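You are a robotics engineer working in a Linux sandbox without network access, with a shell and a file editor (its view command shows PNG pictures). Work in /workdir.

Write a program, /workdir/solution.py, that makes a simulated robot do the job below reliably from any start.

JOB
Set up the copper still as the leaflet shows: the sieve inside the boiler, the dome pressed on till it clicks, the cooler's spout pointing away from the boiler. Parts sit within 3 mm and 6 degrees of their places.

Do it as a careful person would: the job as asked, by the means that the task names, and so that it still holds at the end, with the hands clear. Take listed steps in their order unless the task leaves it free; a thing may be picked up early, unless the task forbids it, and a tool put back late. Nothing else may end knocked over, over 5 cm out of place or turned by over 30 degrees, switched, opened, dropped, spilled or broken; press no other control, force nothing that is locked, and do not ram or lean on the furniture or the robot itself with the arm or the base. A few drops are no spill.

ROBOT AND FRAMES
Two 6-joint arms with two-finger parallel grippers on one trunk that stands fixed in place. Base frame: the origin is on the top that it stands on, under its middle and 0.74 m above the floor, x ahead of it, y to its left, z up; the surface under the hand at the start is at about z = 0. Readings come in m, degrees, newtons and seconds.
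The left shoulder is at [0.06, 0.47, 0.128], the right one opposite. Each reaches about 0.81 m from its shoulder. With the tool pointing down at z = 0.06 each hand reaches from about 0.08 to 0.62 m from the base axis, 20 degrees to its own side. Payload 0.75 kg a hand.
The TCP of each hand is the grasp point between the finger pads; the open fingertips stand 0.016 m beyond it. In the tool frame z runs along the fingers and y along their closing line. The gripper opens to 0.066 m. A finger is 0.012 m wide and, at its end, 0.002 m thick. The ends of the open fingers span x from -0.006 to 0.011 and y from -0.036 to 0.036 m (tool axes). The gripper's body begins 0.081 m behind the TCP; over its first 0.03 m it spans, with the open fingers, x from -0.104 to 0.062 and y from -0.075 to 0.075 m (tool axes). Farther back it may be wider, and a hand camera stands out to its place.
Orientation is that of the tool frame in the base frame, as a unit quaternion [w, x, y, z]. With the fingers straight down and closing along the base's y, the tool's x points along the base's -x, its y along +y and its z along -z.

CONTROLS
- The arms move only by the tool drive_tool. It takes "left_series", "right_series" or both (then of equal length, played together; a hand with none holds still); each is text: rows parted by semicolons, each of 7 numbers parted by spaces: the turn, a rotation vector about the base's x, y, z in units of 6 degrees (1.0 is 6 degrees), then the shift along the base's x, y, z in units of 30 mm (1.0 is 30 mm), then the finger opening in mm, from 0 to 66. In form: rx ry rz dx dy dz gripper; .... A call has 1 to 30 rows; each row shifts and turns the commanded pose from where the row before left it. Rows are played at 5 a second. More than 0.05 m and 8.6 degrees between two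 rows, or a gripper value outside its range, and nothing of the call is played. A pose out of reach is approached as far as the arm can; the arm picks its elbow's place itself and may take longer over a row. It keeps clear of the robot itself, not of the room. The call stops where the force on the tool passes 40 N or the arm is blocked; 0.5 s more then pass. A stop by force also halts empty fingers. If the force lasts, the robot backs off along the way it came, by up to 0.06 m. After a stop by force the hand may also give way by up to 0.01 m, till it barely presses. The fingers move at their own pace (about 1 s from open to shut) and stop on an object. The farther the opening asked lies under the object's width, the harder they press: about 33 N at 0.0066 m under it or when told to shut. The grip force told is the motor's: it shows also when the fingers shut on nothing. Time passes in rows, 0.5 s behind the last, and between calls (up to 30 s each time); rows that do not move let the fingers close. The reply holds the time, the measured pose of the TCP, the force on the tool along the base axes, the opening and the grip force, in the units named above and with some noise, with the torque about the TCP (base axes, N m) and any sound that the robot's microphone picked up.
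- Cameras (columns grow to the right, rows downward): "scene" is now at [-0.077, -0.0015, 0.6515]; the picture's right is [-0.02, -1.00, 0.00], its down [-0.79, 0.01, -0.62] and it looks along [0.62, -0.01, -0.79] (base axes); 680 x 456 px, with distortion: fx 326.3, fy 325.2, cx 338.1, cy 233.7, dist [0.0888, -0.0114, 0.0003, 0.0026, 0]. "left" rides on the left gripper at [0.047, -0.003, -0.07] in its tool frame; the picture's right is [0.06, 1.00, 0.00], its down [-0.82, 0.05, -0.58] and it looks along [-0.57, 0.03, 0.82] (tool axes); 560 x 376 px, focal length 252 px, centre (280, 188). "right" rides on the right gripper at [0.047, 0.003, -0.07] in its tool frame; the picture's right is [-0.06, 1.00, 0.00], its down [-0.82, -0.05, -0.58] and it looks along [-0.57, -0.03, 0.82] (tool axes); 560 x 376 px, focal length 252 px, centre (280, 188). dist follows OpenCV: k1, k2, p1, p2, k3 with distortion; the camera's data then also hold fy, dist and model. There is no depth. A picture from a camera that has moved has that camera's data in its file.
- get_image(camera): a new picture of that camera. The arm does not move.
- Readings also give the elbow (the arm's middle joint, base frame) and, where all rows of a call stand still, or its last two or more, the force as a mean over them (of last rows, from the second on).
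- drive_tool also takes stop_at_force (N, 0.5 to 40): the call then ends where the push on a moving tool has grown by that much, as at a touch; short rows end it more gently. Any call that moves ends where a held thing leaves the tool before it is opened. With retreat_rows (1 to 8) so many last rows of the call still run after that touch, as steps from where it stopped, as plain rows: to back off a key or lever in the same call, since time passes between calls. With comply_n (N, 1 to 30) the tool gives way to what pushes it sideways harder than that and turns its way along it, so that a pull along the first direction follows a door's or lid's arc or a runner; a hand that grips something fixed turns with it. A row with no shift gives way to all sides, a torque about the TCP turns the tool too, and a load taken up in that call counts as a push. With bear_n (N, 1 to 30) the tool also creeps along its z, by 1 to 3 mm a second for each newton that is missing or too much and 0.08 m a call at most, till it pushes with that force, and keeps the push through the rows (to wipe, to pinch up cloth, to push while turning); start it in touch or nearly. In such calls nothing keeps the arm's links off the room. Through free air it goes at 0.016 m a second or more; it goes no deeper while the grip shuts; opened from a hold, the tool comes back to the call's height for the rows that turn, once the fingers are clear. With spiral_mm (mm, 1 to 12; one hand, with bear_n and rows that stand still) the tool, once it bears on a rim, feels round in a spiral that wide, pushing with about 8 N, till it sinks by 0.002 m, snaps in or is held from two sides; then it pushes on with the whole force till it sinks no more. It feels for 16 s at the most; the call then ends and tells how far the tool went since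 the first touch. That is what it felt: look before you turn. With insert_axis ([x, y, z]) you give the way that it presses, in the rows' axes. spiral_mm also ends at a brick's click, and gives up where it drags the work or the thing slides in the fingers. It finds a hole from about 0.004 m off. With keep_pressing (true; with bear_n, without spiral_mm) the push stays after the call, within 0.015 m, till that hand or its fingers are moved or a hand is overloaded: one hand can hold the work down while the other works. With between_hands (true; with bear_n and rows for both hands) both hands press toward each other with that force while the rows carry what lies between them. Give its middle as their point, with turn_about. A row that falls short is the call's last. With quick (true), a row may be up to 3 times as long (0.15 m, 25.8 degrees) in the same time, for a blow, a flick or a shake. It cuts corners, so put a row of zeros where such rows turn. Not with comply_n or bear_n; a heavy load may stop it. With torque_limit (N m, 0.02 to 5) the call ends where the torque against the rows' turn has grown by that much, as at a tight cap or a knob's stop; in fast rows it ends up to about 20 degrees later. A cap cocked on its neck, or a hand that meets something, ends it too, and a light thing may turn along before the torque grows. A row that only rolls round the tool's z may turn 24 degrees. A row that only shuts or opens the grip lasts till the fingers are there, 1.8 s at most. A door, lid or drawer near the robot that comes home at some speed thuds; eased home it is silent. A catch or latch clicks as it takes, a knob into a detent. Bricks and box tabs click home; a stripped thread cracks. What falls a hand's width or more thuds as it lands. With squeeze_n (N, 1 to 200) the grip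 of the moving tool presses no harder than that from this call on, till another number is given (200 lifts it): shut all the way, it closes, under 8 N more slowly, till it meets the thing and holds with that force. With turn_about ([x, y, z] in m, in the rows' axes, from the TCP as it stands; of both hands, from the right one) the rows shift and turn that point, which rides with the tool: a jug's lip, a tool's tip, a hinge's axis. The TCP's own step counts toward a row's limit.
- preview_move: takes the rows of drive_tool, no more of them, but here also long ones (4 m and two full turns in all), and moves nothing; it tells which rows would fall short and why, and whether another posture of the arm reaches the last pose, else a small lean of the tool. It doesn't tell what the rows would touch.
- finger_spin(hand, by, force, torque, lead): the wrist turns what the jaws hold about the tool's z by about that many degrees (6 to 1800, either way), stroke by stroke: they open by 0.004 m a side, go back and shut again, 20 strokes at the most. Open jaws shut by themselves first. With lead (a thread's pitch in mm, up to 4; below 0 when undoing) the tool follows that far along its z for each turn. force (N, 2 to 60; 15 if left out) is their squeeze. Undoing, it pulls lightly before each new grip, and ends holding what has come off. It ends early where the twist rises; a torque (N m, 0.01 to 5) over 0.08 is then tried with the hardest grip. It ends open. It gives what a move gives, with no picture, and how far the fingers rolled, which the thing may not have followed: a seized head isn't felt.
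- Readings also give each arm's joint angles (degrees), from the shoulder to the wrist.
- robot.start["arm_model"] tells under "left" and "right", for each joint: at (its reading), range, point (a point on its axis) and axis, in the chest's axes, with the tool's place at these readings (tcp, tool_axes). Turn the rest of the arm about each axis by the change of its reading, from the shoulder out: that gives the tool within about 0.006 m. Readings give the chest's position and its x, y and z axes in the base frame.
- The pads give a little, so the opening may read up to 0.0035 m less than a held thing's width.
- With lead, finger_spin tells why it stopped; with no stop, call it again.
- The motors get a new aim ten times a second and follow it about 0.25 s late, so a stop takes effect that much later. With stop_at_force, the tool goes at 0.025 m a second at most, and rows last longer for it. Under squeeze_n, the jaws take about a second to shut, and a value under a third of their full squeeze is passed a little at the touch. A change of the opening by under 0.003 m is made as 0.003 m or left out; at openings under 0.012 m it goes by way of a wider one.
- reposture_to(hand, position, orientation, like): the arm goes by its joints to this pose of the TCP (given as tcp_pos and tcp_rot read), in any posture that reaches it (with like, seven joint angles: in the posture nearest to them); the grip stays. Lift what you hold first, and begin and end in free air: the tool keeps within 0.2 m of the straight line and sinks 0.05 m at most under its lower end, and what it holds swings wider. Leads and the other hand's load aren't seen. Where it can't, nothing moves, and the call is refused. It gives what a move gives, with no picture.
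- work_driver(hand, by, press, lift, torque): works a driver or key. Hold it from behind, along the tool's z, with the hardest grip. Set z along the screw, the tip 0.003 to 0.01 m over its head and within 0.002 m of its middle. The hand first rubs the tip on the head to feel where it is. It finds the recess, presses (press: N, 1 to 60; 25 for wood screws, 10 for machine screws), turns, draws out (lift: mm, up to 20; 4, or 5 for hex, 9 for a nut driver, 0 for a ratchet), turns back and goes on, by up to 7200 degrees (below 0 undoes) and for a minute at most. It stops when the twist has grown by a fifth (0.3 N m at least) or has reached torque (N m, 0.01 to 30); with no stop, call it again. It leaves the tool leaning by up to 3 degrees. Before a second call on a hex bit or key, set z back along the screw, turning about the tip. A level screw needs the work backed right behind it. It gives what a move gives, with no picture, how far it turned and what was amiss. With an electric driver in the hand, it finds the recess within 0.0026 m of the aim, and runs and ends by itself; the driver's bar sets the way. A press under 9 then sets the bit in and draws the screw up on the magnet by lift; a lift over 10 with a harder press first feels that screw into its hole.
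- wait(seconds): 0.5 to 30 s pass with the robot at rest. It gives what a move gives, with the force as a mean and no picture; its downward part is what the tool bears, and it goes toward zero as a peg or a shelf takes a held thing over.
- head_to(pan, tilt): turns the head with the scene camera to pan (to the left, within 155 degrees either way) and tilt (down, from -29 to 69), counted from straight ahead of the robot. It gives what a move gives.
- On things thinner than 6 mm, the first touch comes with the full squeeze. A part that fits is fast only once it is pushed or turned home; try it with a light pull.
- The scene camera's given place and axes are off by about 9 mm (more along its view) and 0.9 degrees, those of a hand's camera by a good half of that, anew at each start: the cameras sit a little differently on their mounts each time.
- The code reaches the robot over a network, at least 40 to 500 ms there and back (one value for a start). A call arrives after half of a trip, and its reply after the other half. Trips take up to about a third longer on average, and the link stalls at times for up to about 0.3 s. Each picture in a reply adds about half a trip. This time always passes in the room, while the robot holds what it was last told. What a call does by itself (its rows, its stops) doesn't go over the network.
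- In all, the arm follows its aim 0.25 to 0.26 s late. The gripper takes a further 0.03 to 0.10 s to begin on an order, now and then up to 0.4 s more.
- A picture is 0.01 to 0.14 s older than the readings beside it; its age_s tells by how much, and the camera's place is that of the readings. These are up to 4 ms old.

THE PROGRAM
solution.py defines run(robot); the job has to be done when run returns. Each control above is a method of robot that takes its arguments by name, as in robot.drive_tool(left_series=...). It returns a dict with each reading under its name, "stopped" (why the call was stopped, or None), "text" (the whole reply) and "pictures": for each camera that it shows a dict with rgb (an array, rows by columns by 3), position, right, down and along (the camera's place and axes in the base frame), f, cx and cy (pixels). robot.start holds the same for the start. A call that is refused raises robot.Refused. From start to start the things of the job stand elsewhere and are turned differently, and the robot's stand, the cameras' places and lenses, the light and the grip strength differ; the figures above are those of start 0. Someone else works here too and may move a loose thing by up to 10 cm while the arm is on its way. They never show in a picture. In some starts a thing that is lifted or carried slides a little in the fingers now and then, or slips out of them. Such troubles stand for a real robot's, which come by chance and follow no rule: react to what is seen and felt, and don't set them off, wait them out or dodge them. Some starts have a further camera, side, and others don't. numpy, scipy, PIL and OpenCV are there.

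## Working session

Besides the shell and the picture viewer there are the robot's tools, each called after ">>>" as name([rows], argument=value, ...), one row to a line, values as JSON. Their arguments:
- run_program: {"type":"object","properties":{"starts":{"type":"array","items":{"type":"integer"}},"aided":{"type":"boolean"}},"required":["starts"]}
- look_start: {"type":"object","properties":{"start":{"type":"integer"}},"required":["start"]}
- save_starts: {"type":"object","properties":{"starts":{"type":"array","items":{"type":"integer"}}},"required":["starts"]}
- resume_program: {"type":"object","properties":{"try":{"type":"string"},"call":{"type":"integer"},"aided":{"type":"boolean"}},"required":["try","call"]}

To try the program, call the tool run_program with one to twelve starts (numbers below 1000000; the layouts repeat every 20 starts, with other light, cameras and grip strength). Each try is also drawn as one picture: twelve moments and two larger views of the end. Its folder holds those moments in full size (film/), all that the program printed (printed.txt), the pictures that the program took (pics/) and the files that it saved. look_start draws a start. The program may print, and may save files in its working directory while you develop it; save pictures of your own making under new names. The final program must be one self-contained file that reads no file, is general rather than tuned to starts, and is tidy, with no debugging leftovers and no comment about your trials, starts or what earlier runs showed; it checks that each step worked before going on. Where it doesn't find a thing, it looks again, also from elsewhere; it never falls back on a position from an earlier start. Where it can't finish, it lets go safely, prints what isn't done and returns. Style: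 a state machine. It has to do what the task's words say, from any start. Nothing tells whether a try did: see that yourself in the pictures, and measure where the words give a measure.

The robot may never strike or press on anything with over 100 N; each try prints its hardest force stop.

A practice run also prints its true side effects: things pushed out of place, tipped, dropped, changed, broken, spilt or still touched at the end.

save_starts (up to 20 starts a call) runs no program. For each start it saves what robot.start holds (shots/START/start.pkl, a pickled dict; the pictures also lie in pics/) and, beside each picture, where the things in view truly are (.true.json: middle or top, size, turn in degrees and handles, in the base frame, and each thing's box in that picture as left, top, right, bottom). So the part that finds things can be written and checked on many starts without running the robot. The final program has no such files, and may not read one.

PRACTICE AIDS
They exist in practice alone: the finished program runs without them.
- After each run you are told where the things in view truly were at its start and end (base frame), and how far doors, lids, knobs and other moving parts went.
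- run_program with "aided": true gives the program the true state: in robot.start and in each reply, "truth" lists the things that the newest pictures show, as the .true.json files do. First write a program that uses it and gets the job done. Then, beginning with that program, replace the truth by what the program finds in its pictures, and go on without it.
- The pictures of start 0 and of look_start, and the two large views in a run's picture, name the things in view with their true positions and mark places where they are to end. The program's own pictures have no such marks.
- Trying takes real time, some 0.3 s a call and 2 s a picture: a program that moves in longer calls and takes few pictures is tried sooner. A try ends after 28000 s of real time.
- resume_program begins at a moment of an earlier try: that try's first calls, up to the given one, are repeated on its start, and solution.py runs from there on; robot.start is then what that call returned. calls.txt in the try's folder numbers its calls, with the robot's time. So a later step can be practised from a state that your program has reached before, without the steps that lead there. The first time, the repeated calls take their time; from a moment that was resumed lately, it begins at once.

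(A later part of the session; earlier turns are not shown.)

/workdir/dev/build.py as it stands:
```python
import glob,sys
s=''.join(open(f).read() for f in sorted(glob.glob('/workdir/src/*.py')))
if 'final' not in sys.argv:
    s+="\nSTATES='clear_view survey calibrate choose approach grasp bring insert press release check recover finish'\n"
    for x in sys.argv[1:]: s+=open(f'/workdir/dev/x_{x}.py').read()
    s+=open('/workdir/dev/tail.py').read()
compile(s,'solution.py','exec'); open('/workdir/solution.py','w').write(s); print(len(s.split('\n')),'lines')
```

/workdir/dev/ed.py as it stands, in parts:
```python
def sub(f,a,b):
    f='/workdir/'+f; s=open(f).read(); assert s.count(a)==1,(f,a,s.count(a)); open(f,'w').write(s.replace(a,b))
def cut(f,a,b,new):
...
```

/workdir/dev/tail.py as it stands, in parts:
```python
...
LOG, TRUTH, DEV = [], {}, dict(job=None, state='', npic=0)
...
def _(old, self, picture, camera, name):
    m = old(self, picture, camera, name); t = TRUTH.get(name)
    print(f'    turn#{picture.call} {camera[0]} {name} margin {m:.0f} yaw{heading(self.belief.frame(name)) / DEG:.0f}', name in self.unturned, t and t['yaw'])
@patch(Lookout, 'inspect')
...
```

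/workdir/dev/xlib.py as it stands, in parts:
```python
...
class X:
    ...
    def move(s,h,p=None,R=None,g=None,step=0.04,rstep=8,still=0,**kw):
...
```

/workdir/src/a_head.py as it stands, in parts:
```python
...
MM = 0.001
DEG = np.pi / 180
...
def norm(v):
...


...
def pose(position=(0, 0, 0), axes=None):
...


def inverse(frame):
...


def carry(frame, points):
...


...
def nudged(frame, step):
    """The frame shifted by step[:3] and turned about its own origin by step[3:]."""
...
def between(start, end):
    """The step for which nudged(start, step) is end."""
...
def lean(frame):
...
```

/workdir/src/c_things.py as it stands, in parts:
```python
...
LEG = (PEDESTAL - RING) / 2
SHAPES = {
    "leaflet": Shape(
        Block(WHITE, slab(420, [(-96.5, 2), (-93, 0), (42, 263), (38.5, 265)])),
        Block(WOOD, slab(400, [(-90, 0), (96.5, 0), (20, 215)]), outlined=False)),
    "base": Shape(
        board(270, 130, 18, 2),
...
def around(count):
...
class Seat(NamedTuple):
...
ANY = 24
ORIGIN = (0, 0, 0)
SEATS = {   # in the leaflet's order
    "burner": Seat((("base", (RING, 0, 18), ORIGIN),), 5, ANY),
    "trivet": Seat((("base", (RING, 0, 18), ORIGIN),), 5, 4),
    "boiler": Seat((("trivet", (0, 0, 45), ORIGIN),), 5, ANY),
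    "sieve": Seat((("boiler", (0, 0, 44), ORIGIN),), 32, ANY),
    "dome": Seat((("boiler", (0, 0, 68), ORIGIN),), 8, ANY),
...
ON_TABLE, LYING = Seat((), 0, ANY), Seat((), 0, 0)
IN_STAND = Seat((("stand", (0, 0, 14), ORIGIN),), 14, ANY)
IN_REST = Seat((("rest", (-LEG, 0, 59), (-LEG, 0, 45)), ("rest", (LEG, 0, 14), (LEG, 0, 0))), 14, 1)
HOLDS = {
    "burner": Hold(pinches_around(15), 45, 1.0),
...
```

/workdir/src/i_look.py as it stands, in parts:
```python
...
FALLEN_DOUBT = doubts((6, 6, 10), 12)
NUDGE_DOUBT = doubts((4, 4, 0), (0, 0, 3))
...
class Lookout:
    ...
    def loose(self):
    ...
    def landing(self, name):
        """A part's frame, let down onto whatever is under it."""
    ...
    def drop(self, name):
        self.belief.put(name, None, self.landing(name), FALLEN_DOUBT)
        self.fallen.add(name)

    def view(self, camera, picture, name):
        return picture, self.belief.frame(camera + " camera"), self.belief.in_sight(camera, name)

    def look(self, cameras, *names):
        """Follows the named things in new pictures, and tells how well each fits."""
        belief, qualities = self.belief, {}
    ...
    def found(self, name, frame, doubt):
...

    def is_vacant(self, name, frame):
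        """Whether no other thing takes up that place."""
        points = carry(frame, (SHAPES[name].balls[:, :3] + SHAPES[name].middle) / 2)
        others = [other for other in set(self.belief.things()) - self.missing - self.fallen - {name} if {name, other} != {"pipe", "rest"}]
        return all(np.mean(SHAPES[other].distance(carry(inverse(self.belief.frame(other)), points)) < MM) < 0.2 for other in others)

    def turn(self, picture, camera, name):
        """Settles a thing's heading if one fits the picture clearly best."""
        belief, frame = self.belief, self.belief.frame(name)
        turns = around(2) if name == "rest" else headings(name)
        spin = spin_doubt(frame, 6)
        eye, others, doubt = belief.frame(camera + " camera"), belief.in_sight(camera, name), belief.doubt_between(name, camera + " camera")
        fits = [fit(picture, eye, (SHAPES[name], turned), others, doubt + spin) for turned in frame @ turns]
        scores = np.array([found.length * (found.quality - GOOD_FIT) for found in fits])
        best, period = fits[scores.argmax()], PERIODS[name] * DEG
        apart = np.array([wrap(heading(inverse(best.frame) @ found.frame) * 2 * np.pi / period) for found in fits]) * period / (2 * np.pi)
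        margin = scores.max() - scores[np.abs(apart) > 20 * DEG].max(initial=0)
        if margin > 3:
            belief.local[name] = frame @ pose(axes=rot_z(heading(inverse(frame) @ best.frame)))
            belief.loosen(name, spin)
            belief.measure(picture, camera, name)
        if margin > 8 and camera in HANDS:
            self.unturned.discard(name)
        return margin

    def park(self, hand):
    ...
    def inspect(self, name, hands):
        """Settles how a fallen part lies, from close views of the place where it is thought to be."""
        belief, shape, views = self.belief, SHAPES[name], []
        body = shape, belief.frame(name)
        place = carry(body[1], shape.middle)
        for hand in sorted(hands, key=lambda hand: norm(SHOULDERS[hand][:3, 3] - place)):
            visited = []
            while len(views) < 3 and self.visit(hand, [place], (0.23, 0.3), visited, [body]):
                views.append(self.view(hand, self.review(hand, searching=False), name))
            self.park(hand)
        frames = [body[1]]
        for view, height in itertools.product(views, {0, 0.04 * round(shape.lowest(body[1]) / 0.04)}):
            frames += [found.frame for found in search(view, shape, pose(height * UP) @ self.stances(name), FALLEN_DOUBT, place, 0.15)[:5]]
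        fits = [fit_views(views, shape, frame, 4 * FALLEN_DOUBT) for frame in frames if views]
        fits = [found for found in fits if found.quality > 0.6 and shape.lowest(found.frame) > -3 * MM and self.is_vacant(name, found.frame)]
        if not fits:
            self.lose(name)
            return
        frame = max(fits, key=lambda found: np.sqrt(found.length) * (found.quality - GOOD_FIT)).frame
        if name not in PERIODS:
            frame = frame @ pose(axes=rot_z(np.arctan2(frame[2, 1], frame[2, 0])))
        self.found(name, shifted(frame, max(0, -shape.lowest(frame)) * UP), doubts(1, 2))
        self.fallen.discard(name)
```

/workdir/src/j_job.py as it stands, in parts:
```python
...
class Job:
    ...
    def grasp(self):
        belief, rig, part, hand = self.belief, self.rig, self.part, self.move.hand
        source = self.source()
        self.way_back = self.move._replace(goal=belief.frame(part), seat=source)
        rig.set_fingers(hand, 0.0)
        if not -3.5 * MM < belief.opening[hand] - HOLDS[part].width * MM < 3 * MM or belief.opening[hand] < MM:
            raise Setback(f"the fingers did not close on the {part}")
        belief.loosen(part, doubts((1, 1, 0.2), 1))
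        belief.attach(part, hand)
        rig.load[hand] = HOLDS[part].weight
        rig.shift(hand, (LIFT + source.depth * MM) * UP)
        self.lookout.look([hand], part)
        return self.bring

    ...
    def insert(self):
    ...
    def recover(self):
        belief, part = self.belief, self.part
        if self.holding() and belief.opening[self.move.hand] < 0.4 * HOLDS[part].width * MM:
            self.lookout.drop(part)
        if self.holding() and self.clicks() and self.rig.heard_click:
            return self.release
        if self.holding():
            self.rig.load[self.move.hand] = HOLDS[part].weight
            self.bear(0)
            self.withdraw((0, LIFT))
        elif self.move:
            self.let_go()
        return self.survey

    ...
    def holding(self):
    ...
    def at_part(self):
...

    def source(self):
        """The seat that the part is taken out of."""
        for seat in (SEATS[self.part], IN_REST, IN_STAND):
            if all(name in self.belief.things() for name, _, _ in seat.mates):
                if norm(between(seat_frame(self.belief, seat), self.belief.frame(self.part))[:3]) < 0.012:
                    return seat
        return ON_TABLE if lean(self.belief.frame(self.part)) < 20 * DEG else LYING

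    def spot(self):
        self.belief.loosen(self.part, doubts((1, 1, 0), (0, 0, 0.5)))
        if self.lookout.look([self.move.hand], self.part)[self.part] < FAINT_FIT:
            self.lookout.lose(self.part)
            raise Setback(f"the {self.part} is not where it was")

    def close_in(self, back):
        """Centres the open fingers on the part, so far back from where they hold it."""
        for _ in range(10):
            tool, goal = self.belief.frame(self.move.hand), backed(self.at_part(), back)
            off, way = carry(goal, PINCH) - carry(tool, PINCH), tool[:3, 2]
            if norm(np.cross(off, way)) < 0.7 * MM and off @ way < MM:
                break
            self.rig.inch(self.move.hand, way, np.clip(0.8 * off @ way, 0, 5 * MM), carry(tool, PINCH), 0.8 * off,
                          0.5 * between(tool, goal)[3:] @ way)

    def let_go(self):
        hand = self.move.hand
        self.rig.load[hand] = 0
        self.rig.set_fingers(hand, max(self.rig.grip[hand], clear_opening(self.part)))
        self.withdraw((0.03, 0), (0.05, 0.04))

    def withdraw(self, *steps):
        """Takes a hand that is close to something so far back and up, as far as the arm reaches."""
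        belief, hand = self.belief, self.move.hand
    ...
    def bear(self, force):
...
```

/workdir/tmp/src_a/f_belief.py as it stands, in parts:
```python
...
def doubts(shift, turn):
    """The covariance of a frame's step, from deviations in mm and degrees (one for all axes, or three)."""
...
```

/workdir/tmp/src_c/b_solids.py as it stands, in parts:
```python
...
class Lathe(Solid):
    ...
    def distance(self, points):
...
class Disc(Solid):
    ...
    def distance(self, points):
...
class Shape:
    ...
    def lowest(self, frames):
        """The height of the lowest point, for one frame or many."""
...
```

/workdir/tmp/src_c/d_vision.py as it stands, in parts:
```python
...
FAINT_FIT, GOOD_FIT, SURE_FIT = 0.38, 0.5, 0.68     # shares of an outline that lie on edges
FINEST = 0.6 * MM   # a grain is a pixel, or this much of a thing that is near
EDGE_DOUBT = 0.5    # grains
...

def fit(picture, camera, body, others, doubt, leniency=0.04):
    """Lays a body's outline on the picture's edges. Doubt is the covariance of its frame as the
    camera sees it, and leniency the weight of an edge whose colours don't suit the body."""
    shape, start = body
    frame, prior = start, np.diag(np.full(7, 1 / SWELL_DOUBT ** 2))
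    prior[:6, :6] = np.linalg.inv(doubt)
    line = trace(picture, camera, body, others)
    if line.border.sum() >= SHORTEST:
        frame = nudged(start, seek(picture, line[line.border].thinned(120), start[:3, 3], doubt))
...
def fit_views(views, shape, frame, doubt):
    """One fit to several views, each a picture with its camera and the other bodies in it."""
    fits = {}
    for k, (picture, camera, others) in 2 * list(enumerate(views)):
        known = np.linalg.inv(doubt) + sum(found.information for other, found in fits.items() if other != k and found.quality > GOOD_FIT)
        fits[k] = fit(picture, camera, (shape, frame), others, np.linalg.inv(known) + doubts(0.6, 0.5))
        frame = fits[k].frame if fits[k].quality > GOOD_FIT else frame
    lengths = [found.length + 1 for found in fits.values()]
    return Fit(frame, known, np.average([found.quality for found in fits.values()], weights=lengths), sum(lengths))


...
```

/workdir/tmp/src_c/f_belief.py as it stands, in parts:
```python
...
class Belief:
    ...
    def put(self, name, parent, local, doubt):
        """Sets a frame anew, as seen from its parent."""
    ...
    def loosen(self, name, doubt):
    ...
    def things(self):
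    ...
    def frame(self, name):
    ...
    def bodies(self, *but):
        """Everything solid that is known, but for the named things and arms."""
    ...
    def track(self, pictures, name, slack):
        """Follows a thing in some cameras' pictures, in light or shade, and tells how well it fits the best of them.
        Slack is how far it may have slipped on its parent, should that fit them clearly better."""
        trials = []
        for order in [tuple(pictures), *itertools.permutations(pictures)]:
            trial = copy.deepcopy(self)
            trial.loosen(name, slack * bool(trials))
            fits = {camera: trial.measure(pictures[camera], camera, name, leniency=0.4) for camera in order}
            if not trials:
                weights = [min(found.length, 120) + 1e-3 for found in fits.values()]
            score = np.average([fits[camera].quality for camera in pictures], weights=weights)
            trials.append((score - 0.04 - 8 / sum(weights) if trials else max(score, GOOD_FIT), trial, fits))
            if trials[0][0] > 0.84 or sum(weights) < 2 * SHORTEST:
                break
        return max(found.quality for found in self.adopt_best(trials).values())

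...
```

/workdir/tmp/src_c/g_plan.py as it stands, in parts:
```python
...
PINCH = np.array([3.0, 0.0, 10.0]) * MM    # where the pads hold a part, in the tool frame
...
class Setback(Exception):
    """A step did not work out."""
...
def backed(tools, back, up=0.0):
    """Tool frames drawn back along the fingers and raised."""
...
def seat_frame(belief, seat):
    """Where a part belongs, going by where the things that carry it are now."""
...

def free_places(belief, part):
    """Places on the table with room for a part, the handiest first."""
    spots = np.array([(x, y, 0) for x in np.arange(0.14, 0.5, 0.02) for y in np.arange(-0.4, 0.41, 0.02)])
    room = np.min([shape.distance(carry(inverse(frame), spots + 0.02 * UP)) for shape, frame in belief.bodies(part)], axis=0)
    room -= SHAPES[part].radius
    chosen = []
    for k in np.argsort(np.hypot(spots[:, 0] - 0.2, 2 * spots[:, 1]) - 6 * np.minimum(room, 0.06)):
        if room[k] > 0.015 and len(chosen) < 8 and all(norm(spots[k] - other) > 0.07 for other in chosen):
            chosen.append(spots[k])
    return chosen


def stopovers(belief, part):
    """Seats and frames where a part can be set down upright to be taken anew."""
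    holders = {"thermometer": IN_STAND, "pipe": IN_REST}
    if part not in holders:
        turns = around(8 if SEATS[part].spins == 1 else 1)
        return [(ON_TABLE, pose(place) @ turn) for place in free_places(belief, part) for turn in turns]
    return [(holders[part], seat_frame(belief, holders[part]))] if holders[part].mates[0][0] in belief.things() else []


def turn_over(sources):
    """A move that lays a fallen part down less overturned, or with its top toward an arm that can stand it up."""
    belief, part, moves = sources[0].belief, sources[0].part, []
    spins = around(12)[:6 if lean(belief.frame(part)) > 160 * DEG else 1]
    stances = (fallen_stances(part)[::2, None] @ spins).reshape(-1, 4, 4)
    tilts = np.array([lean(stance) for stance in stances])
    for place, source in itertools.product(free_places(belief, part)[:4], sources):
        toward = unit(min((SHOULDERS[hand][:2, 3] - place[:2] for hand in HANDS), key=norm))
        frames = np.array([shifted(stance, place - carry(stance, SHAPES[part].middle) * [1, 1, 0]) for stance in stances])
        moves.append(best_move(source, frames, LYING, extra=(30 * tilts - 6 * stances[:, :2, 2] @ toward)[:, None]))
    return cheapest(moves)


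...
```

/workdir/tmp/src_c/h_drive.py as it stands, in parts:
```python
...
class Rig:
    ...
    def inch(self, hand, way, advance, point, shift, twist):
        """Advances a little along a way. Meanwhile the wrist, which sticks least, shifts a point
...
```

```bash
cd /workdir/dev; cat > /tmp/e1.py <<'E'
import sys; sys.path.insert(0,'/workdir/dev')
from ed import *
cut('src/j_job.py','    def close_in(','    def let_go(','''    def close_in(self, back):
        """Centres the open fingers on the part, so far back from where they hold it."""
        hand, stalled = self.move.hand, 0.0
        for _ in range(10):
            tool, goal = self.belief.frame(hand), backed(self.at_part(), back)
            off, way = carry(goal, PINCH) - carry(tool, PINCH), tool[:3, 2]
            if norm(np.cross(off, way)) < 0.7 * MM and off @ way < MM:
                break
            if stalled > 6 * MM:
                self.bear(0)
                break
            advance, twist = np.clip(0.8 * off @ way, 0, 5 * MM), 0.5 * between(tool, goal)[3:] @ way
            gone = self.rig.inch(hand, way, advance, carry(tool, PINCH), 0.8 * off, twist)
            stalled = 0 if gone > advance / 2 else stalled + advance - gone
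        if norm(off) > 4 * MM:
            raise Setback(f"the fingers did not get round the {self.part}")

''')
cut('src/j_job.py','    def source(','    def spot(','')
sub('src/j_job.py','source = self.source()','source = seat_at(belief, part, belief.frame(part))')
sub('src/g_plan.py','''def free_places(''','''def seat_at(belief, part, frame):
    """The seat that a part is in if it has this frame."""
    for seat in filter(None, (SEATS.get(part), RACKS.get(part))):
        if all(name in belief.things() for name, _, _ in seat.mates):
            if norm(between(seat_frame(belief, seat), frame)[:3]) < 0.012:
                return seat
    return ON_TABLE if lean(frame) < 20 * DEG else LYING


def free_places(''')
cut('src/g_plan.py','    holders = {','def turn_over','''    if part not in RACKS:
        turns = around(8 if SEATS[part].spins == 1 else 1)
        return [(ON_TABLE, pose(place) @ turn) for place in free_places(belief, part) for turn in turns]
    rack = RACKS[part]
    return [(rack, seat_frame(belief, rack))] if rack.mates[0][0] in belief.things() else []


''')
cut('src/c_things.py','IN_STAND =','HOLDS = {','''RACKS = {
    "thermometer": Seat((("stand", (0, 0, 14), ORIGIN),), 14, ANY),
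    "pipe": Seat((("rest", (-LEG, 0, 59), (-LEG, 0, 45)), ("rest", (LEG, 0, 14), (LEG, 0, 0))), 14, 1),
}
''')
cut('src/i_look.py','    def is_vacant(','    def turn(','''    def is_vacant(self, name, frame):
        """Whether that place is a seat for the thing, or else taken up by no other thing and not by the robot."""
        belief, shape = self.belief, SHAPES[name]
        points = carry(frame, (shape.balls[:, :3] + shape.middle) / 2)
        nested = {"pipe", "rest"} if name in ("pipe", "rest") else {name}
        overlaps = [np.mean(other.distance(carry(inverse(place), points)) < MM)
                    for other, place in belief.bodies(*nested, *self.missing, *self.fallen)]
        return max(overlaps) < 0.2 or bool(seat_at(belief, name, frame).mates)

''')
sub('src/i_look.py','''            self.unturned.discard(name)
        return margin
''','''            self.unturned.discard(name)
''')
sub('src/i_look.py','''        self.belief.put(name, None, self.landing(name), FALLEN_DOUBT)
        self.fallen.add(name)
''','''        self.belief.put(name, None, self.landing(name), FALLEN_DOUBT)
        self.fallen.add(name)

    def unsettle(self):
        """Allows for any of the loose things having been nudged."""
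        for name in self.loose():
            self.belief.loosen(name, NUDGE_DOUBT)
''')
sub('src/i_look.py','''        fits = [found for found in fits if found.quality > 0.6 and shape.lowest(found.frame) > -3 * MM and self.is_vacant(name, found.frame)]
''','''        fits = [found for found in fits if found.quality > 0.62 and found.length > 100
                and shape.lowest(found.frame) > -3 * MM and self.is_vacant(name, found.frame)]
''')
sub('src/d_vision.py','np.linalg.inv(known) + doubts(0.6, 0.5))','np.linalg.inv(known) + doubts(0.6, 0.5), LENIENT)')
sub('src/d_vision.py','doubt, leniency=0.04):','doubt, leniency=STRICT):')
sub('src/d_vision.py','FINEST = 0.6','''STRICT, LENIENT = 0.04, 0.4     # weights of an edge whose colours don't suit a thing
FINEST = 0.6''')
sub('src/f_belief.py','leniency=0.4)','leniency=LENIENT)')
sub('src/j_job.py','''        belief, part = self.belief, self.part
        if self.holding() and belief.opening''','''        belief, part = self.belief, self.part
        self.lookout.unsettle()
        if self.holding() and belief.opening''')
sub('dev/tail.py',"m = old(self, picture, camera, name); t = TRUTH.get(name)","old(self, picture, camera, name); t = TRUTH.get(name)")
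sub('dev/tail.py'," margin {m:.0f} yaw"," yaw")
E
python /tmp/e1.py; grep -n "IN_STAND\|IN_REST" ../src/*.py *.py
```

```text
(no output)
```

```bash
cd /workdir; grep -n "unsettle\|seat_at\|LENIENT" src/*.py | cut -c1-140; python dev/build.py; python -m pyflakes solution.py 2>&1 | head; cat dev/sum.sh
```

```text
src/d_vision.py:9:STRICT, LENIENT = 0.04, 0.4     # weights of an edge whose colours don't suit a thing
src/d_vision.py:268:        fits[k] = fit(picture, camera, (shape, frame), others, np.linalg.inv(known) + doubts(0.6, 0.5), LENIENT)
src/f_belief.py:173:            fits = {camera: trial.measure(pictures[camera], camera, name, leniency=LENIENT) for camera in order}
src/g_plan.py:179:def seat_at(belief, part, frame):
src/i_look.py:43:    def unsettle(self):
src/i_look.py:112:        return max(overlaps) < 0.2 or bool(seat_at(belief, name, frame).mates)
src/j_job.py:92:        source = seat_at(belief, part, belief.frame(part))
src/j_job.py:156:        self.lookout.unsettle()
2167 lines
python3.13: No module named pyflakes
#!/bin/bash
# sum.sh RUNPREFIX [regex]
for d in /workdir/runs/$1*; do echo "--- $(basename $d)"; grep -E "${2:-Setback|DONE|Not in|Error}" $d/printed.txt | sed -E 's/(left|right) joints allow.*\]//; s/  */ /g; s/\[ /[/g' | cut -c1-${3:-170} | uniq -c | sed -E 's/^ *1 //; s/^ *//' | head -${4:-14}; done
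```

>>> run_program(starts=[101,103,106,107,110,113,117,119,104])

```text
start 101: the program ran to its end; ended at 1059 s after 506 calls; force stops 0; side effects: none; picture: runs/017_start101/film.png
truly, at the start (base frame, m): still base middle [0.388, 0.158, 0.035], turned -91.0 degrees; spirit burner middle [0.229, 0.137, 0.018], turned 104.0 degrees; iron trivet middle [0.229, 0.547, 0.025], turned -133.0 degrees; copper boiler middle [0.575, 0.326, 0.038], turned -67.0 degrees; herb sieve middle [0.15, 0.269, 0.024], turned 46.0 degrees; copper cooler middle [0.138, 0.016, 0.042], turned -150.0 degrees; swan neck pipe middle [0.401, -0.129, 0.065], turned -91.0 degrees; still thermometer middle [0.322, -0.246, 0.014], turned 51.0 degrees; copper dome middle [0.19, -0.161, 0.03], turned 99.0 degrees; small wooden stand middle [0.319, -0.161, 0.014], turned -90.0 degrees; pipe rest middle [0.401, -0.129, 0.037], turned -91.0 degrees; leaflet middle [0.596, -0.173, 0.133], turned -84.0 degrees
truly, at the end (base frame, m): still base middle [0.388, 0.158, 0.035], turned -91.0 degrees; spirit burner middle [0.389, 0.228, 0.036], turned 163.0 degrees; iron trivet middle [0.389, 0.226, 0.043], turned 179.0 degrees; copper boiler middle [0.39, 0.227, 0.101], turned -87.0 degrees; copper cooler middle [0.387, 0.058, 0.104], turned -89.0 degrees; swan neck pipe middle [0.388, 0.149, 0.183], turned -91.0 degrees; still thermometer middle [0.39, 0.226, 0.233], turned 87.0 degrees; copper dome middle [0.39, 0.227, 0.161], turned 142.0 degrees; small wooden stand middle [0.32, -0.16, 0.014], turned -90.0 degrees

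start 103: the simulator could not run this start; take another

start 106: the program ran to its end; ended at 1048 s after 503 calls; force stops 0; side effects: none; picture: runs/017_start106/film.png
truly, at the start (base frame, m): still base middle [0.346, 0.109, 0.035], turned 4.0 degrees; spirit burner middle [0.491, 0.315, 0.018], turned -6.0 degrees; iron trivet middle [0.485, 0.414, 0.025], turned 49.0 degrees; copper boiler middle [0.246, 0.454, 0.038], turned 99.0 degrees; herb sieve middle [0.355, 0.343, 0.024], turned -117.0 degrees; copper cooler middle [0.171, -0.207, 0.042], turned 144.0 degrees; swan neck pipe middle [0.411, -0.166, 0.065], turned -88.0 degrees; still thermometer middle [0.233, -0.017, 0.014], turned -28.0 degrees; copper dome middle [0.314, -0.049, 0.03], turned 89.0 degrees; small wooden stand middle [0.319, -0.161, 0.014], turned -90.0 degrees; pipe rest middle [0.411, -0.166, 0.037], turned -88.0 degrees; leaflet middle [0.615, -0.214, 0.133], turned -98.0 degrees
truly, at the end (base frame, m): still base middle [0.346, 0.109, 0.035], turned 4.0 degrees; iron trivet middle [0.275, 0.104, 0.043], turned 4.0 degrees; copper boiler middle [0.274, 0.104, 0.101], turned 72.0 degrees; copper cooler middle [0.444, 0.115, 0.104], turned 3.0 degrees; swan neck pipe middle [0.352, 0.109, 0.183], turned 4.0 degrees; still thermometer middle [0.274, 0.104, 0.233], turned -102.0 degrees; copper dome middle [0.274, 0.104, 0.161], turned 43.0 degrees

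start 107: the program ran to its end; ended at 898 s after 453 calls; force stops 0; side effects: none; picture: runs/017_start107/film.png
truly, at the start (base frame, m): still base middle [0.305, 0.069, 0.035], turned 154.0 degrees; spirit burner middle [0.221, 0.379, 0.018], turned 112.0 degrees; iron trivet middle [0.433, 0.38, 0.025], turned -27.0 degrees; copper boiler middle [0.271, 0.274, 0.038], turned -91.0 degrees; herb sieve middle [0.117, 0.286, 0.024], turned -158.0 degrees; copper cooler middle [0.197, -0.11, 0.042], turned 95.0 degrees; swan neck pipe middle [0.359, -0.217, 0.065], turned -91.0 degrees; still thermometer middle [0.445, -0.216, 0.014], turned 73.0 degrees; copper dome middle [0.194, -0.308, 0.03], turned 35.0 degrees; pipe rest middle [0.359, -0.217, 0.037], turned -91.0 degrees; small wooden stand middle [0.269, -0.211, 0.014], turned -90.0 degrees; leaflet middle [0.601, -0.133, 0.133], turned -91.0 degrees
truly, at the end (base frame, m): still base middle [0.305, 0.068, 0.035], turned 154.0 degrees; iron trivet middle [0.367, 0.038, 0.043], turned -26.0 degrees; copper boiler middle [0.366, 0.038, 0.101], turned -101.0 degrees; copper cooler middle [0.215, 0.112, 0.104], turned 155.0 degrees; swan neck pipe middle [0.297, 0.071, 0.183], turned 154.0 degrees; still thermometer middle [0.366, 0.037, 0.233], turned 48.0 degrees; copper dome middle [0.366, 0.038, 0.161], turned -112.0 degrees; small wooden stand middle [0.269, -0.211, 0.014], turned -90.0 degrees; pipe rest middle [0.36, -0.217, 0.037], turned -91.0 degrees

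start 110: the program ran to its end; ended at 916 s after 458 calls; force stops 0; side effects: none; picture: runs/017_start110/film.png
truly, at the start (base frame, m): still base middle [0.167, -0.04, 0.035], turned 97.0 degrees; spirit burner middle [0.545, 0.178, 0.018], turned 83.0 degrees; iron trivet middle [0.268, 0.358, 0.025], turned 69.0 degrees; copper boiler middle [0.34, 0.075, 0.038], turned 54.0 degrees; herb sieve middle [0.391, 0.395, 0.024], turned -100.0 degrees; copper cooler middle [0.295, -0.509, 0.042], turned -161.0 degrees; swan neck pipe middle [0.376, -0.3, 0.065], turned -79.0 degrees; still thermometer middle [0.345, -0.131, 0.014], turned -115.0 degrees; copper dome middle [0.176, -0.254, 0.03], turned -4.0 degrees; pipe rest middle [0.376, -0.3, 0.037], turned -79.0 degrees; small wooden stand middle [0.269, -0.311, 0.014], turned -90.0 degrees; leaflet middle [0.592, -0.255, 0.133], turned -83.0 degrees
truly, at the end (base frame, m): still base middle [0.167, -0.04, 0.035], turned 97.0 degrees; iron trivet middle [0.175, -0.109, 0.043], turned -83.0 degrees; copper boiler middle [0.175, -0.109, 0.101], turned 52.0 degrees; copper cooler middle [0.154, 0.059, 0.104], turned 99.0 degrees; swan neck pipe middle [0.166, -0.032, 0.183], turned 97.0 degrees; still thermometer middle [0.175, -0.11, 0.233], turned -96.0 degrees; copper dome middle [0.175, -0.109, 0.161], turned 1.0 degrees; small wooden stand middle [0.269, -0.311, 0.014], turned -90.0 degrees; pipe rest middle [0.376, -0.3, 0.037], turned -80.0 degrees; leaflet middle [0.592, -0.255, 0.133], turned -83.0 degrees

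start 113: the program ran to its end; ended at 1151 s after 591 calls; force stops 0; side effects: none; picture: runs/017_start113/film.png
truly, at the start (base frame, m): still base middle [0.195, 0.087, 0.035], turned -91.0 degrees; spirit burner middle [0.326, 0.147, 0.018], turned 27.0 degrees; iron trivet middle [0.195, 0.322, 0.025], turned 29.0 degrees; copper boiler middle [0.45, 0.347, 0.038], turned 61.0 degrees; herb sieve middle [0.419, 0.14, 0.024], turned 30.0 degrees; copper cooler middle [0.085, -0.278, 0.042], turned 21.0 degrees; swan neck pipe middle [0.322, -0.148, 0.065], turned -90.0 degrees; still thermometer middle [0.252, -0.089, 0.014], turned -74.0 degrees; copper dome middle [0.323, 0.023, 0.03], turned 113.0 degrees; pipe rest middle [0.322, -0.148, 0.037], turned -90.0 degrees; leaflet middle [0.567, -0.14, 0.133], turned -90.0 degrees; small wooden stand middle [0.219, -0.161, 0.014], turned -90.0 degrees
truly, at the end (base frame, m): still base middle [0.195, 0.087, 0.035], turned -91.0 degrees; iron trivet middle [0.197, 0.156, 0.043], turned 89.0 degrees; copper boiler middle [0.197, 0.155, 0.101], turned 15.0 degrees; copper cooler middle [0.194, -0.013, 0.104], turned -90.0 degrees; swan neck pipe middle [0.195, 0.078, 0.183], turned -91.0 degrees; still thermometer middle [0.196, 0.155, 0.233], turned -108.0 degrees; copper dome middle [0.197, 0.155, 0.161], turned 102.0 degrees

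start 117: the program ran to its end; ended at 1018 s after 474 calls; force stops 0; side effects: none; picture: runs/017_start117/film.png
truly, at the start (base frame, m): still base middle [0.236, 0.005, 0.035], turned 28.0 degrees; spirit burner middle [0.182, 0.22, 0.018], turned 4.0 degrees; iron trivet middle [0.403, 0.285, 0.025], turned -155.0 degrees; copper boiler middle [0.601, 0.146, 0.038], turned -68.0 degrees; herb sieve middle [0.397, 0.181, 0.024], turned -23.0 degrees; copper cooler middle [0.263, -0.421, 0.042], turned 41.0 degrees; swan neck pipe middle [0.375, -0.238, 0.065], turned -85.0 degrees; still thermometer middle [0.195, -0.172, 0.014], turned -51.0 degrees; copper dome middle [0.261, -0.201, 0.03], turned -87.0 degrees; pipe rest middle [0.375, -0.238, 0.037], turned -85.0 degrees; small wooden stand middle [0.269, -0.311, 0.014], turned -90.0 degrees; leaflet middle [0.547, -0.329, 0.133], turned -91.0 degrees
truly, at the end (base frame, m): still base middle [0.236, 0.005, 0.035], turned 28.0 degrees; iron trivet middle [0.175, -0.029, 0.043], turned 117.0 degrees; copper boiler middle [0.175, -0.029, 0.101], turned -114.0 degrees; copper cooler middle [0.323, 0.053, 0.104], turned 33.0 degrees; swan neck pipe middle [0.243, 0.008, 0.183], turned 29.0 degrees; still thermometer middle [0.175, -0.029, 0.233], turned -37.0 degrees; copper dome middle [0.175, -0.029, 0.161], turned -74.0 degrees; small wooden stand middle [0.269, -0.311, 0.014], turned -90.0 degrees; leaflet middle [0.547, -0.329, 0.133], turned -91.0 degrees; pipe rest middle [0.375, -0.238, 0.037], turned -85.0 degrees

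start 119: the program ran to its end; ended at 1057 s after 500 calls; force stops 0; side effects: none; picture: runs/017_start119/film.png
truly, at the start (base frame, m): still base middle [0.407, 0.016, 0.035], turned -91.0 degrees; spirit burner middle [0.262, 0.029, 0.018], turned -38.0 degrees; iron trivet middle [0.325, 0.384, 0.025], turned 38.0 degrees; copper boiler middle [0.448, 0.252, 0.038], turned 92.0 degrees; herb sieve middle [0.166, 0.117, 0.024], turned -92.0 degrees; copper cooler middle [0.199, -0.374, 0.042], turned 143.0 degrees; swan neck pipe middle [0.423, -0.297, 0.065], turned -72.0 degrees; still thermometer middle [0.263, -0.236, 0.014], turned -167.0 degrees; copper dome middle [0.16, -0.027, 0.03], turned 172.0 degrees; small wooden stand middle [0.319, -0.261, 0.014], turned -90.0 degrees; pipe rest middle [0.423, -0.297, 0.037], turned -72.0 degrees; leaflet middle [0.635, -0.147, 0.133], turned -98.0 degrees
truly, at the end (base frame, m): still base middle [0.407, 0.016, 0.035], turned -91.0 degrees; spirit burner middle [0.408, 0.086, 0.036], turned -53.0 degrees; iron trivet middle [0.407, 0.086, 0.043], turned -1.0 degrees; copper boiler middle [0.407, 0.086, 0.101], turned 75.0 degrees; copper cooler middle [0.406, -0.083, 0.104], turned -92.0 degrees; swan neck pipe middle [0.407, 0.008, 0.183], turned -90.0 degrees; still thermometer middle [0.407, 0.085, 0.233], turned -47.0 degrees; copper dome middle [0.407, 0.086, 0.161], turned -159.0 degrees; small wooden stand middle [0.319, -0.261, 0.014], turned -90.0 degrees; pipe rest middle [0.422, -0.297, 0.037], turned -72.0 degrees

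start 104: the simulator could not run this start; take another
```

```bash
cd /workdir; rm -rf tmp/src_d; cp -r src tmp/src_d; dev/sum.sh 017 'Setback|DONE|Not in|Error|Neither|inspect|Trace|SLIP' 170 20; awk '/== approach cooler/,/== survey cooler/' runs/017_start117/printed.txt | grep -E 'cooler|tw' | sed -E 's/(left|right) joints allow.*\]//; s/  */ /g' | cut -c1-190 | tail -42
```

```text
--- 017_start101
fit thermometer l#414 q0.72x69 m0.9 r#413 q0.78x140 m2.6 SLIP d[1.32 0.54 -0.08 2.23 -4.45 -1.69] sz6.1
DONE ['burner', 'trivet', 'boiler', 'sieve', 'dome', 'cooler', 'pipe', 'thermometer'] {'thermometer': 2} cpu102
--- 017_start103
--- 017_start104
--- 017_start106
Setback: the burner is not where it was
2 Setback: the fingers did not get round the dome
Setback: the fingers did not get round the thermometer
DONE ['burner', 'trivet', 'boiler', 'sieve', 'dome', 'cooler', 'pipe', 'thermometer'] {'burner': 2, 'dome': 3, 'thermometer': 2} cpu107
--- 017_start107
DONE ['burner', 'trivet', 'boiler', 'sieve', 'dome', 'cooler', 'pipe', 'thermometer'] {} cpu105
--- 017_start110
fit dome l#292 q0.85x177 m4.7 r#291 q0.87x225 m3.1 SLIP d[0.77 1.83 6.93 0.63 -0.01 -2.4 ] sz6.4
DONE ['burner', 'trivet', 'boiler', 'sieve', 'dome', 'cooler', 'pipe', 'thermometer'] {} cpu103
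--- 017_start113
Setback: the fingers did not get round the sieve
3 Setback: the fingers did not get round the dome
2 Setback: the cooler did not sink into its place
DONE ['burner', 'trivet', 'boiler', 'sieve', 'dome', 'cooler', 'pipe', 'thermometer'] {'sieve': 2, 'dome': 4, 'cooler': 3} cpu117
--- 017_start117
Setback: the sieve is not where it was
DONE ['burner', 'trivet', 'boiler', 'sieve', 'dome', 'cooler', 'pipe', 'thermometer'] {'sieve': 2} cpu115
--- 017_start119
2 Setback: the fingers did not get round the burner
DONE ['burner', 'trivet', 'boiler', 'sieve', 'dome', 'cooler', 'pipe', 'thermometer'] {'burner': 3} cpu108
== approach cooler #315 cpu103 right tilt-25 cost0.9
 fit cooler r#317 q0.82x370 m2.1 d[ 0.13 -0.3 0.03 0. 0.01 0.32] sz0.3
 fit cooler r#319 q0.89x460 m3.3 d[-0.01 0. 0.02 -0. -0.01 0.92] sz0.2
 fit cooler r#321 q0.90x433 m1.4 d[ 0.05 0.32 0.01 0.01 -0. 0.29] sz0.2
 fit cooler r#328 q0.89x411 m1.4 d[ 0.08 -0.07 0. 0. -0. -0.14] sz0.2
== grasp cooler #328 cpu103 
 fit cooler r#331 q0.89x367 m0.4 d[ 0.28 0.24 -0.06 0.14 -0.24 0.82] sz0.3
 est cooler [ 262.67 -427.38 36.54] lean1.1 in base [-190.19 -392.63 36.64 -0.55 -0.94 13.5 ] truth None
== bring cooler #331 cpu103 
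 fit cooler r#335 q0.88x366 m0.2 l#336 q0.83x154 m2.4 d[-0.04 0.29 -0.65 0.07 -0.07 0.01] sz0.2
 fit cooler r#338 q0.88x373 m0.5 l#339 q0.79x206 m2.9 d[-0. 0. -0.25 0.23 0.11 -0.04] sz0.2
== insert cooler #339 cpu104 
 #340 t744 r n5 go[ 0.25 -0.27 -2.16] miss[-0.75 -0.43 -1.25] F[1.3, 2.4, -0.5] gap16.6/33.2 off[ 0.99 0.28 -10.16] tw-0.4 lean0.1 
 fit cooler r#341 q0.88x370 m0.6 l#342 q0.78x214 m2.6 d[-0.03 -0.01 -0.02 0.08 0.05 -0.17] sz0.2
 #343 t747 r n5 go[ 0.46 0.06 -0.02] miss[-1.06 -0.85 -0.79] F[-3.1, -5.3, -3.5] gap16.6/32.8 off[ 1.95 1.51 -9.31] tw-0.1 lean0.4 
 #344 t749 r n5 go[0.76 0.55 0.18] miss[0.25 0.64 0.22] F[-2.5, -3.3, -2.6] gap16.6/33.3 off[ 0.59 -0.26 -9.73] tw-0.0 lean0.2 
 #345 t751 r n5 go[ 0.23 -0.1 -2.07] miss[0.78 0.21 0.68] F[-1.3, -1.7, -1.6] gap16.6/32.8 off[-0.78 -0.45 -8.34] tw0.2 lean0.3 
 #346 t753 r n5 go[-0.33 -0.17 -0.05] miss[ 0.02 0.46 -0.26] F[-0.3, -0.6, -1.3] gap16.6/33.1 off[-0.51 -0.86 -8.04] tw-0.1 lean0.4 
 #347 t755 r n5 go[-0.18 -0.31 -0.13] miss[ 0.17 -0. -1.97] F[2.0, 2.0, -0.4] gap16.6/33.7 off[-0.3 -0.27 -5.94] tw0.3 lean0.1 
 #348 t757 r n5 go[-0.06 -0.02 -2. ] miss[-0.62 -0.56 1.31] F[-1.0, -2.7, -2.4] gap16.3/33.0 off[ 0.32 0.54 -5.25] tw-0.1 lean0.1 
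 #349 t759 r n5 go[ 0.02 0. -2. ] miss[-0.03 -0.01 1.99] F[-1.8, -4.8, -2.4] gap16.3/32.8 off[ 0.31 0.5 -5.24] tw-0.3 lean0.1 
 #350 t761 r n5 go[ 0.07 0.02 -2. ] miss[ 0.22 -0.13 -0.99] F[0.6, -1.4, -1.6] gap16.3/33.8 off[ 0.03 0.64 -2.25] tw-0.2 lean0.1 
 #351 t763 r n5 go[ 0.04 0.01 -2. ] miss[0.08 0.12 1.02] F[0.7, 0.3, -1.6] gap16.3/32.7 off[ 0. 0.33 -1.28] tw0.0 lean0.1 
 #352 t764 r n5 go[ 0.01 -0. -2. ] miss[0.28 0.69 1. ] F[3.2, 4.1, 2.9] gap16.3/32.5 off[-0.31 -0.65 -0.3 ] tw0.1 lean0.3 
 #353 t766 r n5 go[-0.01 -0.01 -2. ] miss[-0.08 0.41 1.8 ] F[-0.3, -0.5, 2.0] gap16.3/33.0 off[-0.24 -1.41 -0.12] tw0.2 lean0.5 
 fit cooler r#354 q0.88x373 m1.8 l#355 q0.73x200 m2.0 d[-0.16 0.06 0.2 -0.04 -0.1 6.48] sz0.2
 #356 t770 r n4 go[0. 0. 0.] miss[ 0.01 -0.09 -0. ] F[-0.7, -1.6, 0.1] gap16.3/32.8 off[-0.28 -1.71 -0.28] tw-6.1 lean0.6 
 #357 t772 r n5 go[ 1.18 -0.07 -2.15] miss[-0.87 0.78 2.84] F[-0.5, -1.4, 3.0] gap16.3/32.8 off[ 0.51 -2.4 -1.01] tw-3.0 lean1.0 
 #358 t775 r n5 go[ 0.74 -0.69 -2.4 ] miss[-0.36 0.76 2.6 ] F[-0.5, -2.3, 4.7] gap16.3/32.7 off[ 0.65 -2.39 -1.23] tw-1.7 lean1.3 
 fit cooler r#359 q0.88x368 m0.7 l#360 q0.79x196 m3.1 d[ 0.23 -0.89 -0.47 -0.7 -0.26 0.64] sz0.2
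 est cooler [313.28 50.79 62.61] lean1.0 in base [85.53 1.33 62.75 0.31 0.97 2.36] truth None
== release cooler #360 cpu106 
== check cooler #364 cpu106 
 fit cooler r#365 q0.88x381 m1.1 l#366 q0.80x219 m2.9 d[-0.11 -1.41 -0.34 0.17 -0.6 1.39] sz0.2
 est cooler [313.24 49.42 62.24] lean0.4 in base [84.83 0.13 62.39 0.16 0.39 3.53] truth None
== survey cooler #366 cpu106 
```

View /workdir/runs/017_start117/film.png

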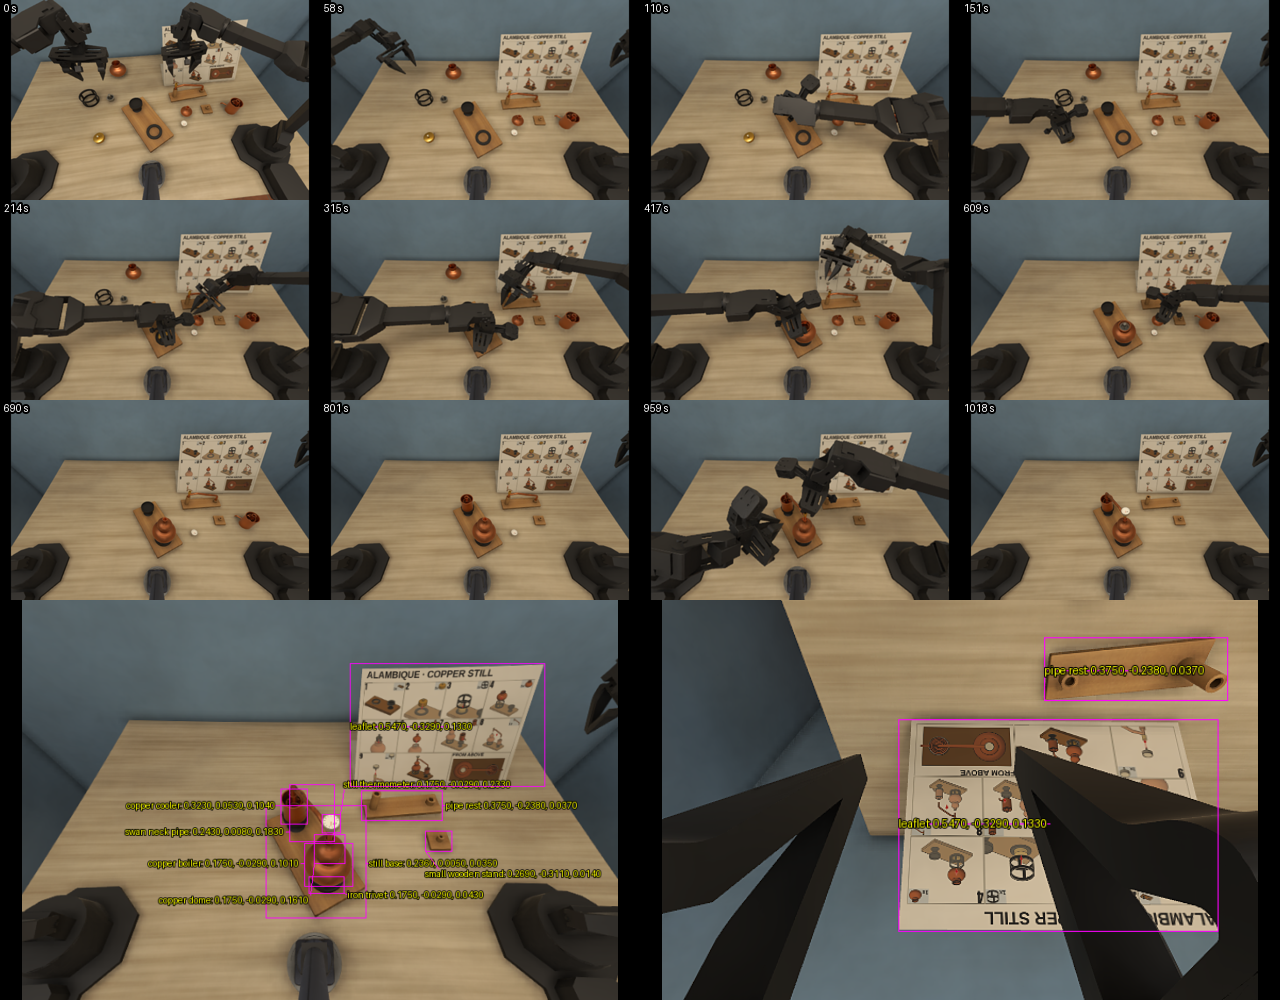

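```bash
cd /workdir; for s in 106 113 119; do echo "-- $s"; grep -B5 'did not get round' runs/017_start$s/printed.txt | sed -E 's/(left|right) joints allow.*\]//; s/  */ /g' | cut -c1-130 | head -21; done
```

```text
-- 106
 fit dome l#267 q0.89x266 m0.8 d[-0.11 0.43 0.01 0. 0. 0.01] sz10.1
 #268 t568 l n5 go[-0.08 -0.68 0.12] miss[-0.22 0.4 -2.32] F[-1.8, 3.1, 0.1] gap42.2/0.1 
 #269 t570 l n5 go[ 0.28 -0.78 0.16] miss[-0.38 0.39 -0.87] F[-2.3, 4.3, 0.0] gap42.2/0.1 
 #270 t572 l n5 go[ 0.4 -0.58 0.13] miss[-0.29 0.67 -1.22] F[-2.7, 5.6, -0.5] gap42.2/0.0 
 #271 t574 l n5 go[ 0.38 -0.81 0.18] miss[ 0.04 0.38 -0.07] F[-3.6, 4.9, -0.6] gap42.2/0.1 
Setback: the fingers did not get round the dome
--
 #282 t607 l n5 go[ 1.84 -3.33 -15.49] miss[-0.14 0.82 -0.31] F[0.1, 0.3, 1.3] gap42.2/0.1 
 fit dome l#283 q0.89x277 m0.9 d[0.18 0.31 0.01 0. 0.01 0.11] sz10.4
 #284 t609 l n5 go[ 0.3 -0.44 0.1 ] miss[ 0.19 1.14 -4.3 ] F[-2.1, 3.7, 0.0] gap42.2/0.1 
 #285 t611 l n5 go[ 0.44 -1.41 0.23] miss[-0.55 -0.17 -0.74] F[-1.1, 1.2, 0.2] gap42.2/0.0 
 #286 t612 l n5 go[ 0.61 -0.25 0.13] miss[ 0.22 -0.28 0.18] F[-0.8, 0.1, 1.5] gap42.2/0.2 
Setback: the fingers did not get round the dome
--
 #444 t931 l n5 go[-0.7 -0.51 -1.12] miss[-0.81 1.2 -2.68] F[0.1, 1.3, -0.1] gap53.7/0.0 
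 #445 t933 l n5 go[ 0.58 -1.36 0.29] miss[-0.39 0.06 -0.89] F[-1.3, 1.1, 0.3] gap53.7/0.1 
 #446 t935 l n5 go[ 0.46 -0.48 0.11] miss[ 0.94 -0.93 -0.22] F[0.0, -1.8, 1.0] gap53.7/0.1 
 #447 t936 l n5 go[-0.61 0.55 -0.14] miss[-0.48 1.25 -0.86] F[0.8, 1.5, 0.7] gap53.7/0.1 
 #448 t938 l n5 go[ 0.26 -0.95 0.2 ] miss[ 0.03 -0.43 0. ] F[-0.2, 2.3, 1.3] gap53.7/0.1 
Setback: the fingers did not get round the thermometer
-- 113
 #194 t417 l n5 go[-0.56 0.51 0.01] miss[-0.94 0.98 -1.81] F[-1.1, 0.3, -0.7] gap36.1/0.0 
 #195 t418 l n5 go[ 0.6 -0.64 -0.02] miss[-0.41 0.65 0.52] F[-3.4, 2.7, 0.6] gap36.1/0.0 
 #196 t420 l n5 go[ 0.46 -0.65 -0.02] miss[-0.07 -1.14 0.12] F[-2.4, 2.8, 0.1] gap36.1/0.0 
 #197 t422 l n5 go[0.16 0.73 0.01] miss[ 0.04 -0.74 -0.01] F[-0.8, 0.9, -0.1] gap36.1/0.0 
 #198 t424 l n5 go[0. 0.74 0.01] miss[ 0.1 0.56 -0.01] F[-3.4, 1.9, 0.4] gap36.1/0.0 
Setback: the fingers did not get round the sieve
--
 #278 t578 l n5 go[-0.83 -0.29 -0.01] miss[-0.07 1. -1.7 ] F[-0.9, 3.1, 0.2] gap42.6/0.0 
 #279 t580 l n5 go[-0.11 -0.84 -0.02] miss[ 0.12 1.02 -1.39] F[-1.0, 0.5, 1.2] gap42.6/0.1 
 #280 t582 l n5 go[-0.12 -0.97 -0.02] miss[-0.78 -0.33 -0.37] F[-2.4, 2.3, -0.6] gap42.6/0.1 
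 #281 t584 l n5 go[ 0.59 0.04 -0.01] miss[-0.49 0.77 -0.4 ] F[-2.8, 5.5, -0.7] gap42.6/0.1 
 #282 t585 l n5 go[ 0.51 -0.61 -0.02] miss[ 0.49 -0.71 -0.18] F[-1.4, 1.9, -1.3] gap42.6/0.1 
Setback: the fingers did not get round the dome
--
 #290 t608 l n12 go[ 1.65 -2.92 -60.97] miss[1.86 0.82 0.38] F[0.1, -0.8, 1.1] gap42.6/0.0 
 fit dome l#291 q0.89x274 m1.1 d[-0.1 -0.03 0.01 -0.01 -0.01 -0.4 ] sz10.7
 #292 t611 l n5 go[ -1.97 -0.77 -15.12] miss[ 1.75 0.79 -0.9 ] F[0.8, -0.8, 1.0] gap42.6/0.0 
 fit dome l#293 q0.88x281 m1.2 d[-0.16 -0.4 0.01 -0.01 0. -0.55] sz10.7
 #294 t613 l n5 go[-1.5 -0.92 -0.03] miss[-0.5 0.41 -3.16] F[0.9, -3.0, 1.6] gap42.6/0.1 
Setback: the fingers did not get round the dome
--
-- 119
 fit burner l#45 q0.82x208 m0.6 d[ 0.23 -0.13 -0. 0.01 -0.02 0.22] sz10.0
 #46 t145 l n5 go[ -0.33 0.91 -15.5 ] miss[ 0.44 -0.81 0.39] F[0.5, -0.9, 1.6] gap65.9/0.0 
 fit burner l#47 q0.86x216 m0.5 d[-0. -0.07 0. 0.01 -0.02 0.13] sz10.0
 #48 t148 l n5 go[-0.35 0.55 -0.28] miss[-0.95 2.64 -3.72] F[-0.3, 1.5, 0.7] gap65.9/0.0 
 #49 t150 l n5 go[ 0.71 -1.9 -0.02] miss[-0.11 -0.3 -0.88] F[0.4, -2.8, 0.7] gap65.9/0.1 
Setback: the fingers did not get round the burner
--
 #60 t181 l n5 go[ 1.35 -0.07 -15.01] miss[-1.35 0.67 1.11] F[-0.2, -0.6, 1.8] gap65.9/0.2 
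 fit burner l#61 q0.87x216 m0.4 d[ 0.02 0.07 0. -0.01 0. -0.26] sz10.5
 #62 t184 l n5 go[ 1.02 -0.4 -0.89] miss[-0.51 1.91 -4.71] F[-0.6, 1.5, 0.1] gap65.9/0.1 
 #63 t186 l n5 go[ 0.67 -1.58 -0.01] miss[0.04 0.77 0.1 ] F[-2.6, 4.5, -0.6] gap65.9/0.1 
 #64 t188 l n5 go[ 0.14 -0.95 -0. ] miss[ 0.26 -0.53 -0.5 ] F[-1.9, 3.7, -0.9] gap65.9/0.0 
Setback: the fingers did not get round the burner
```

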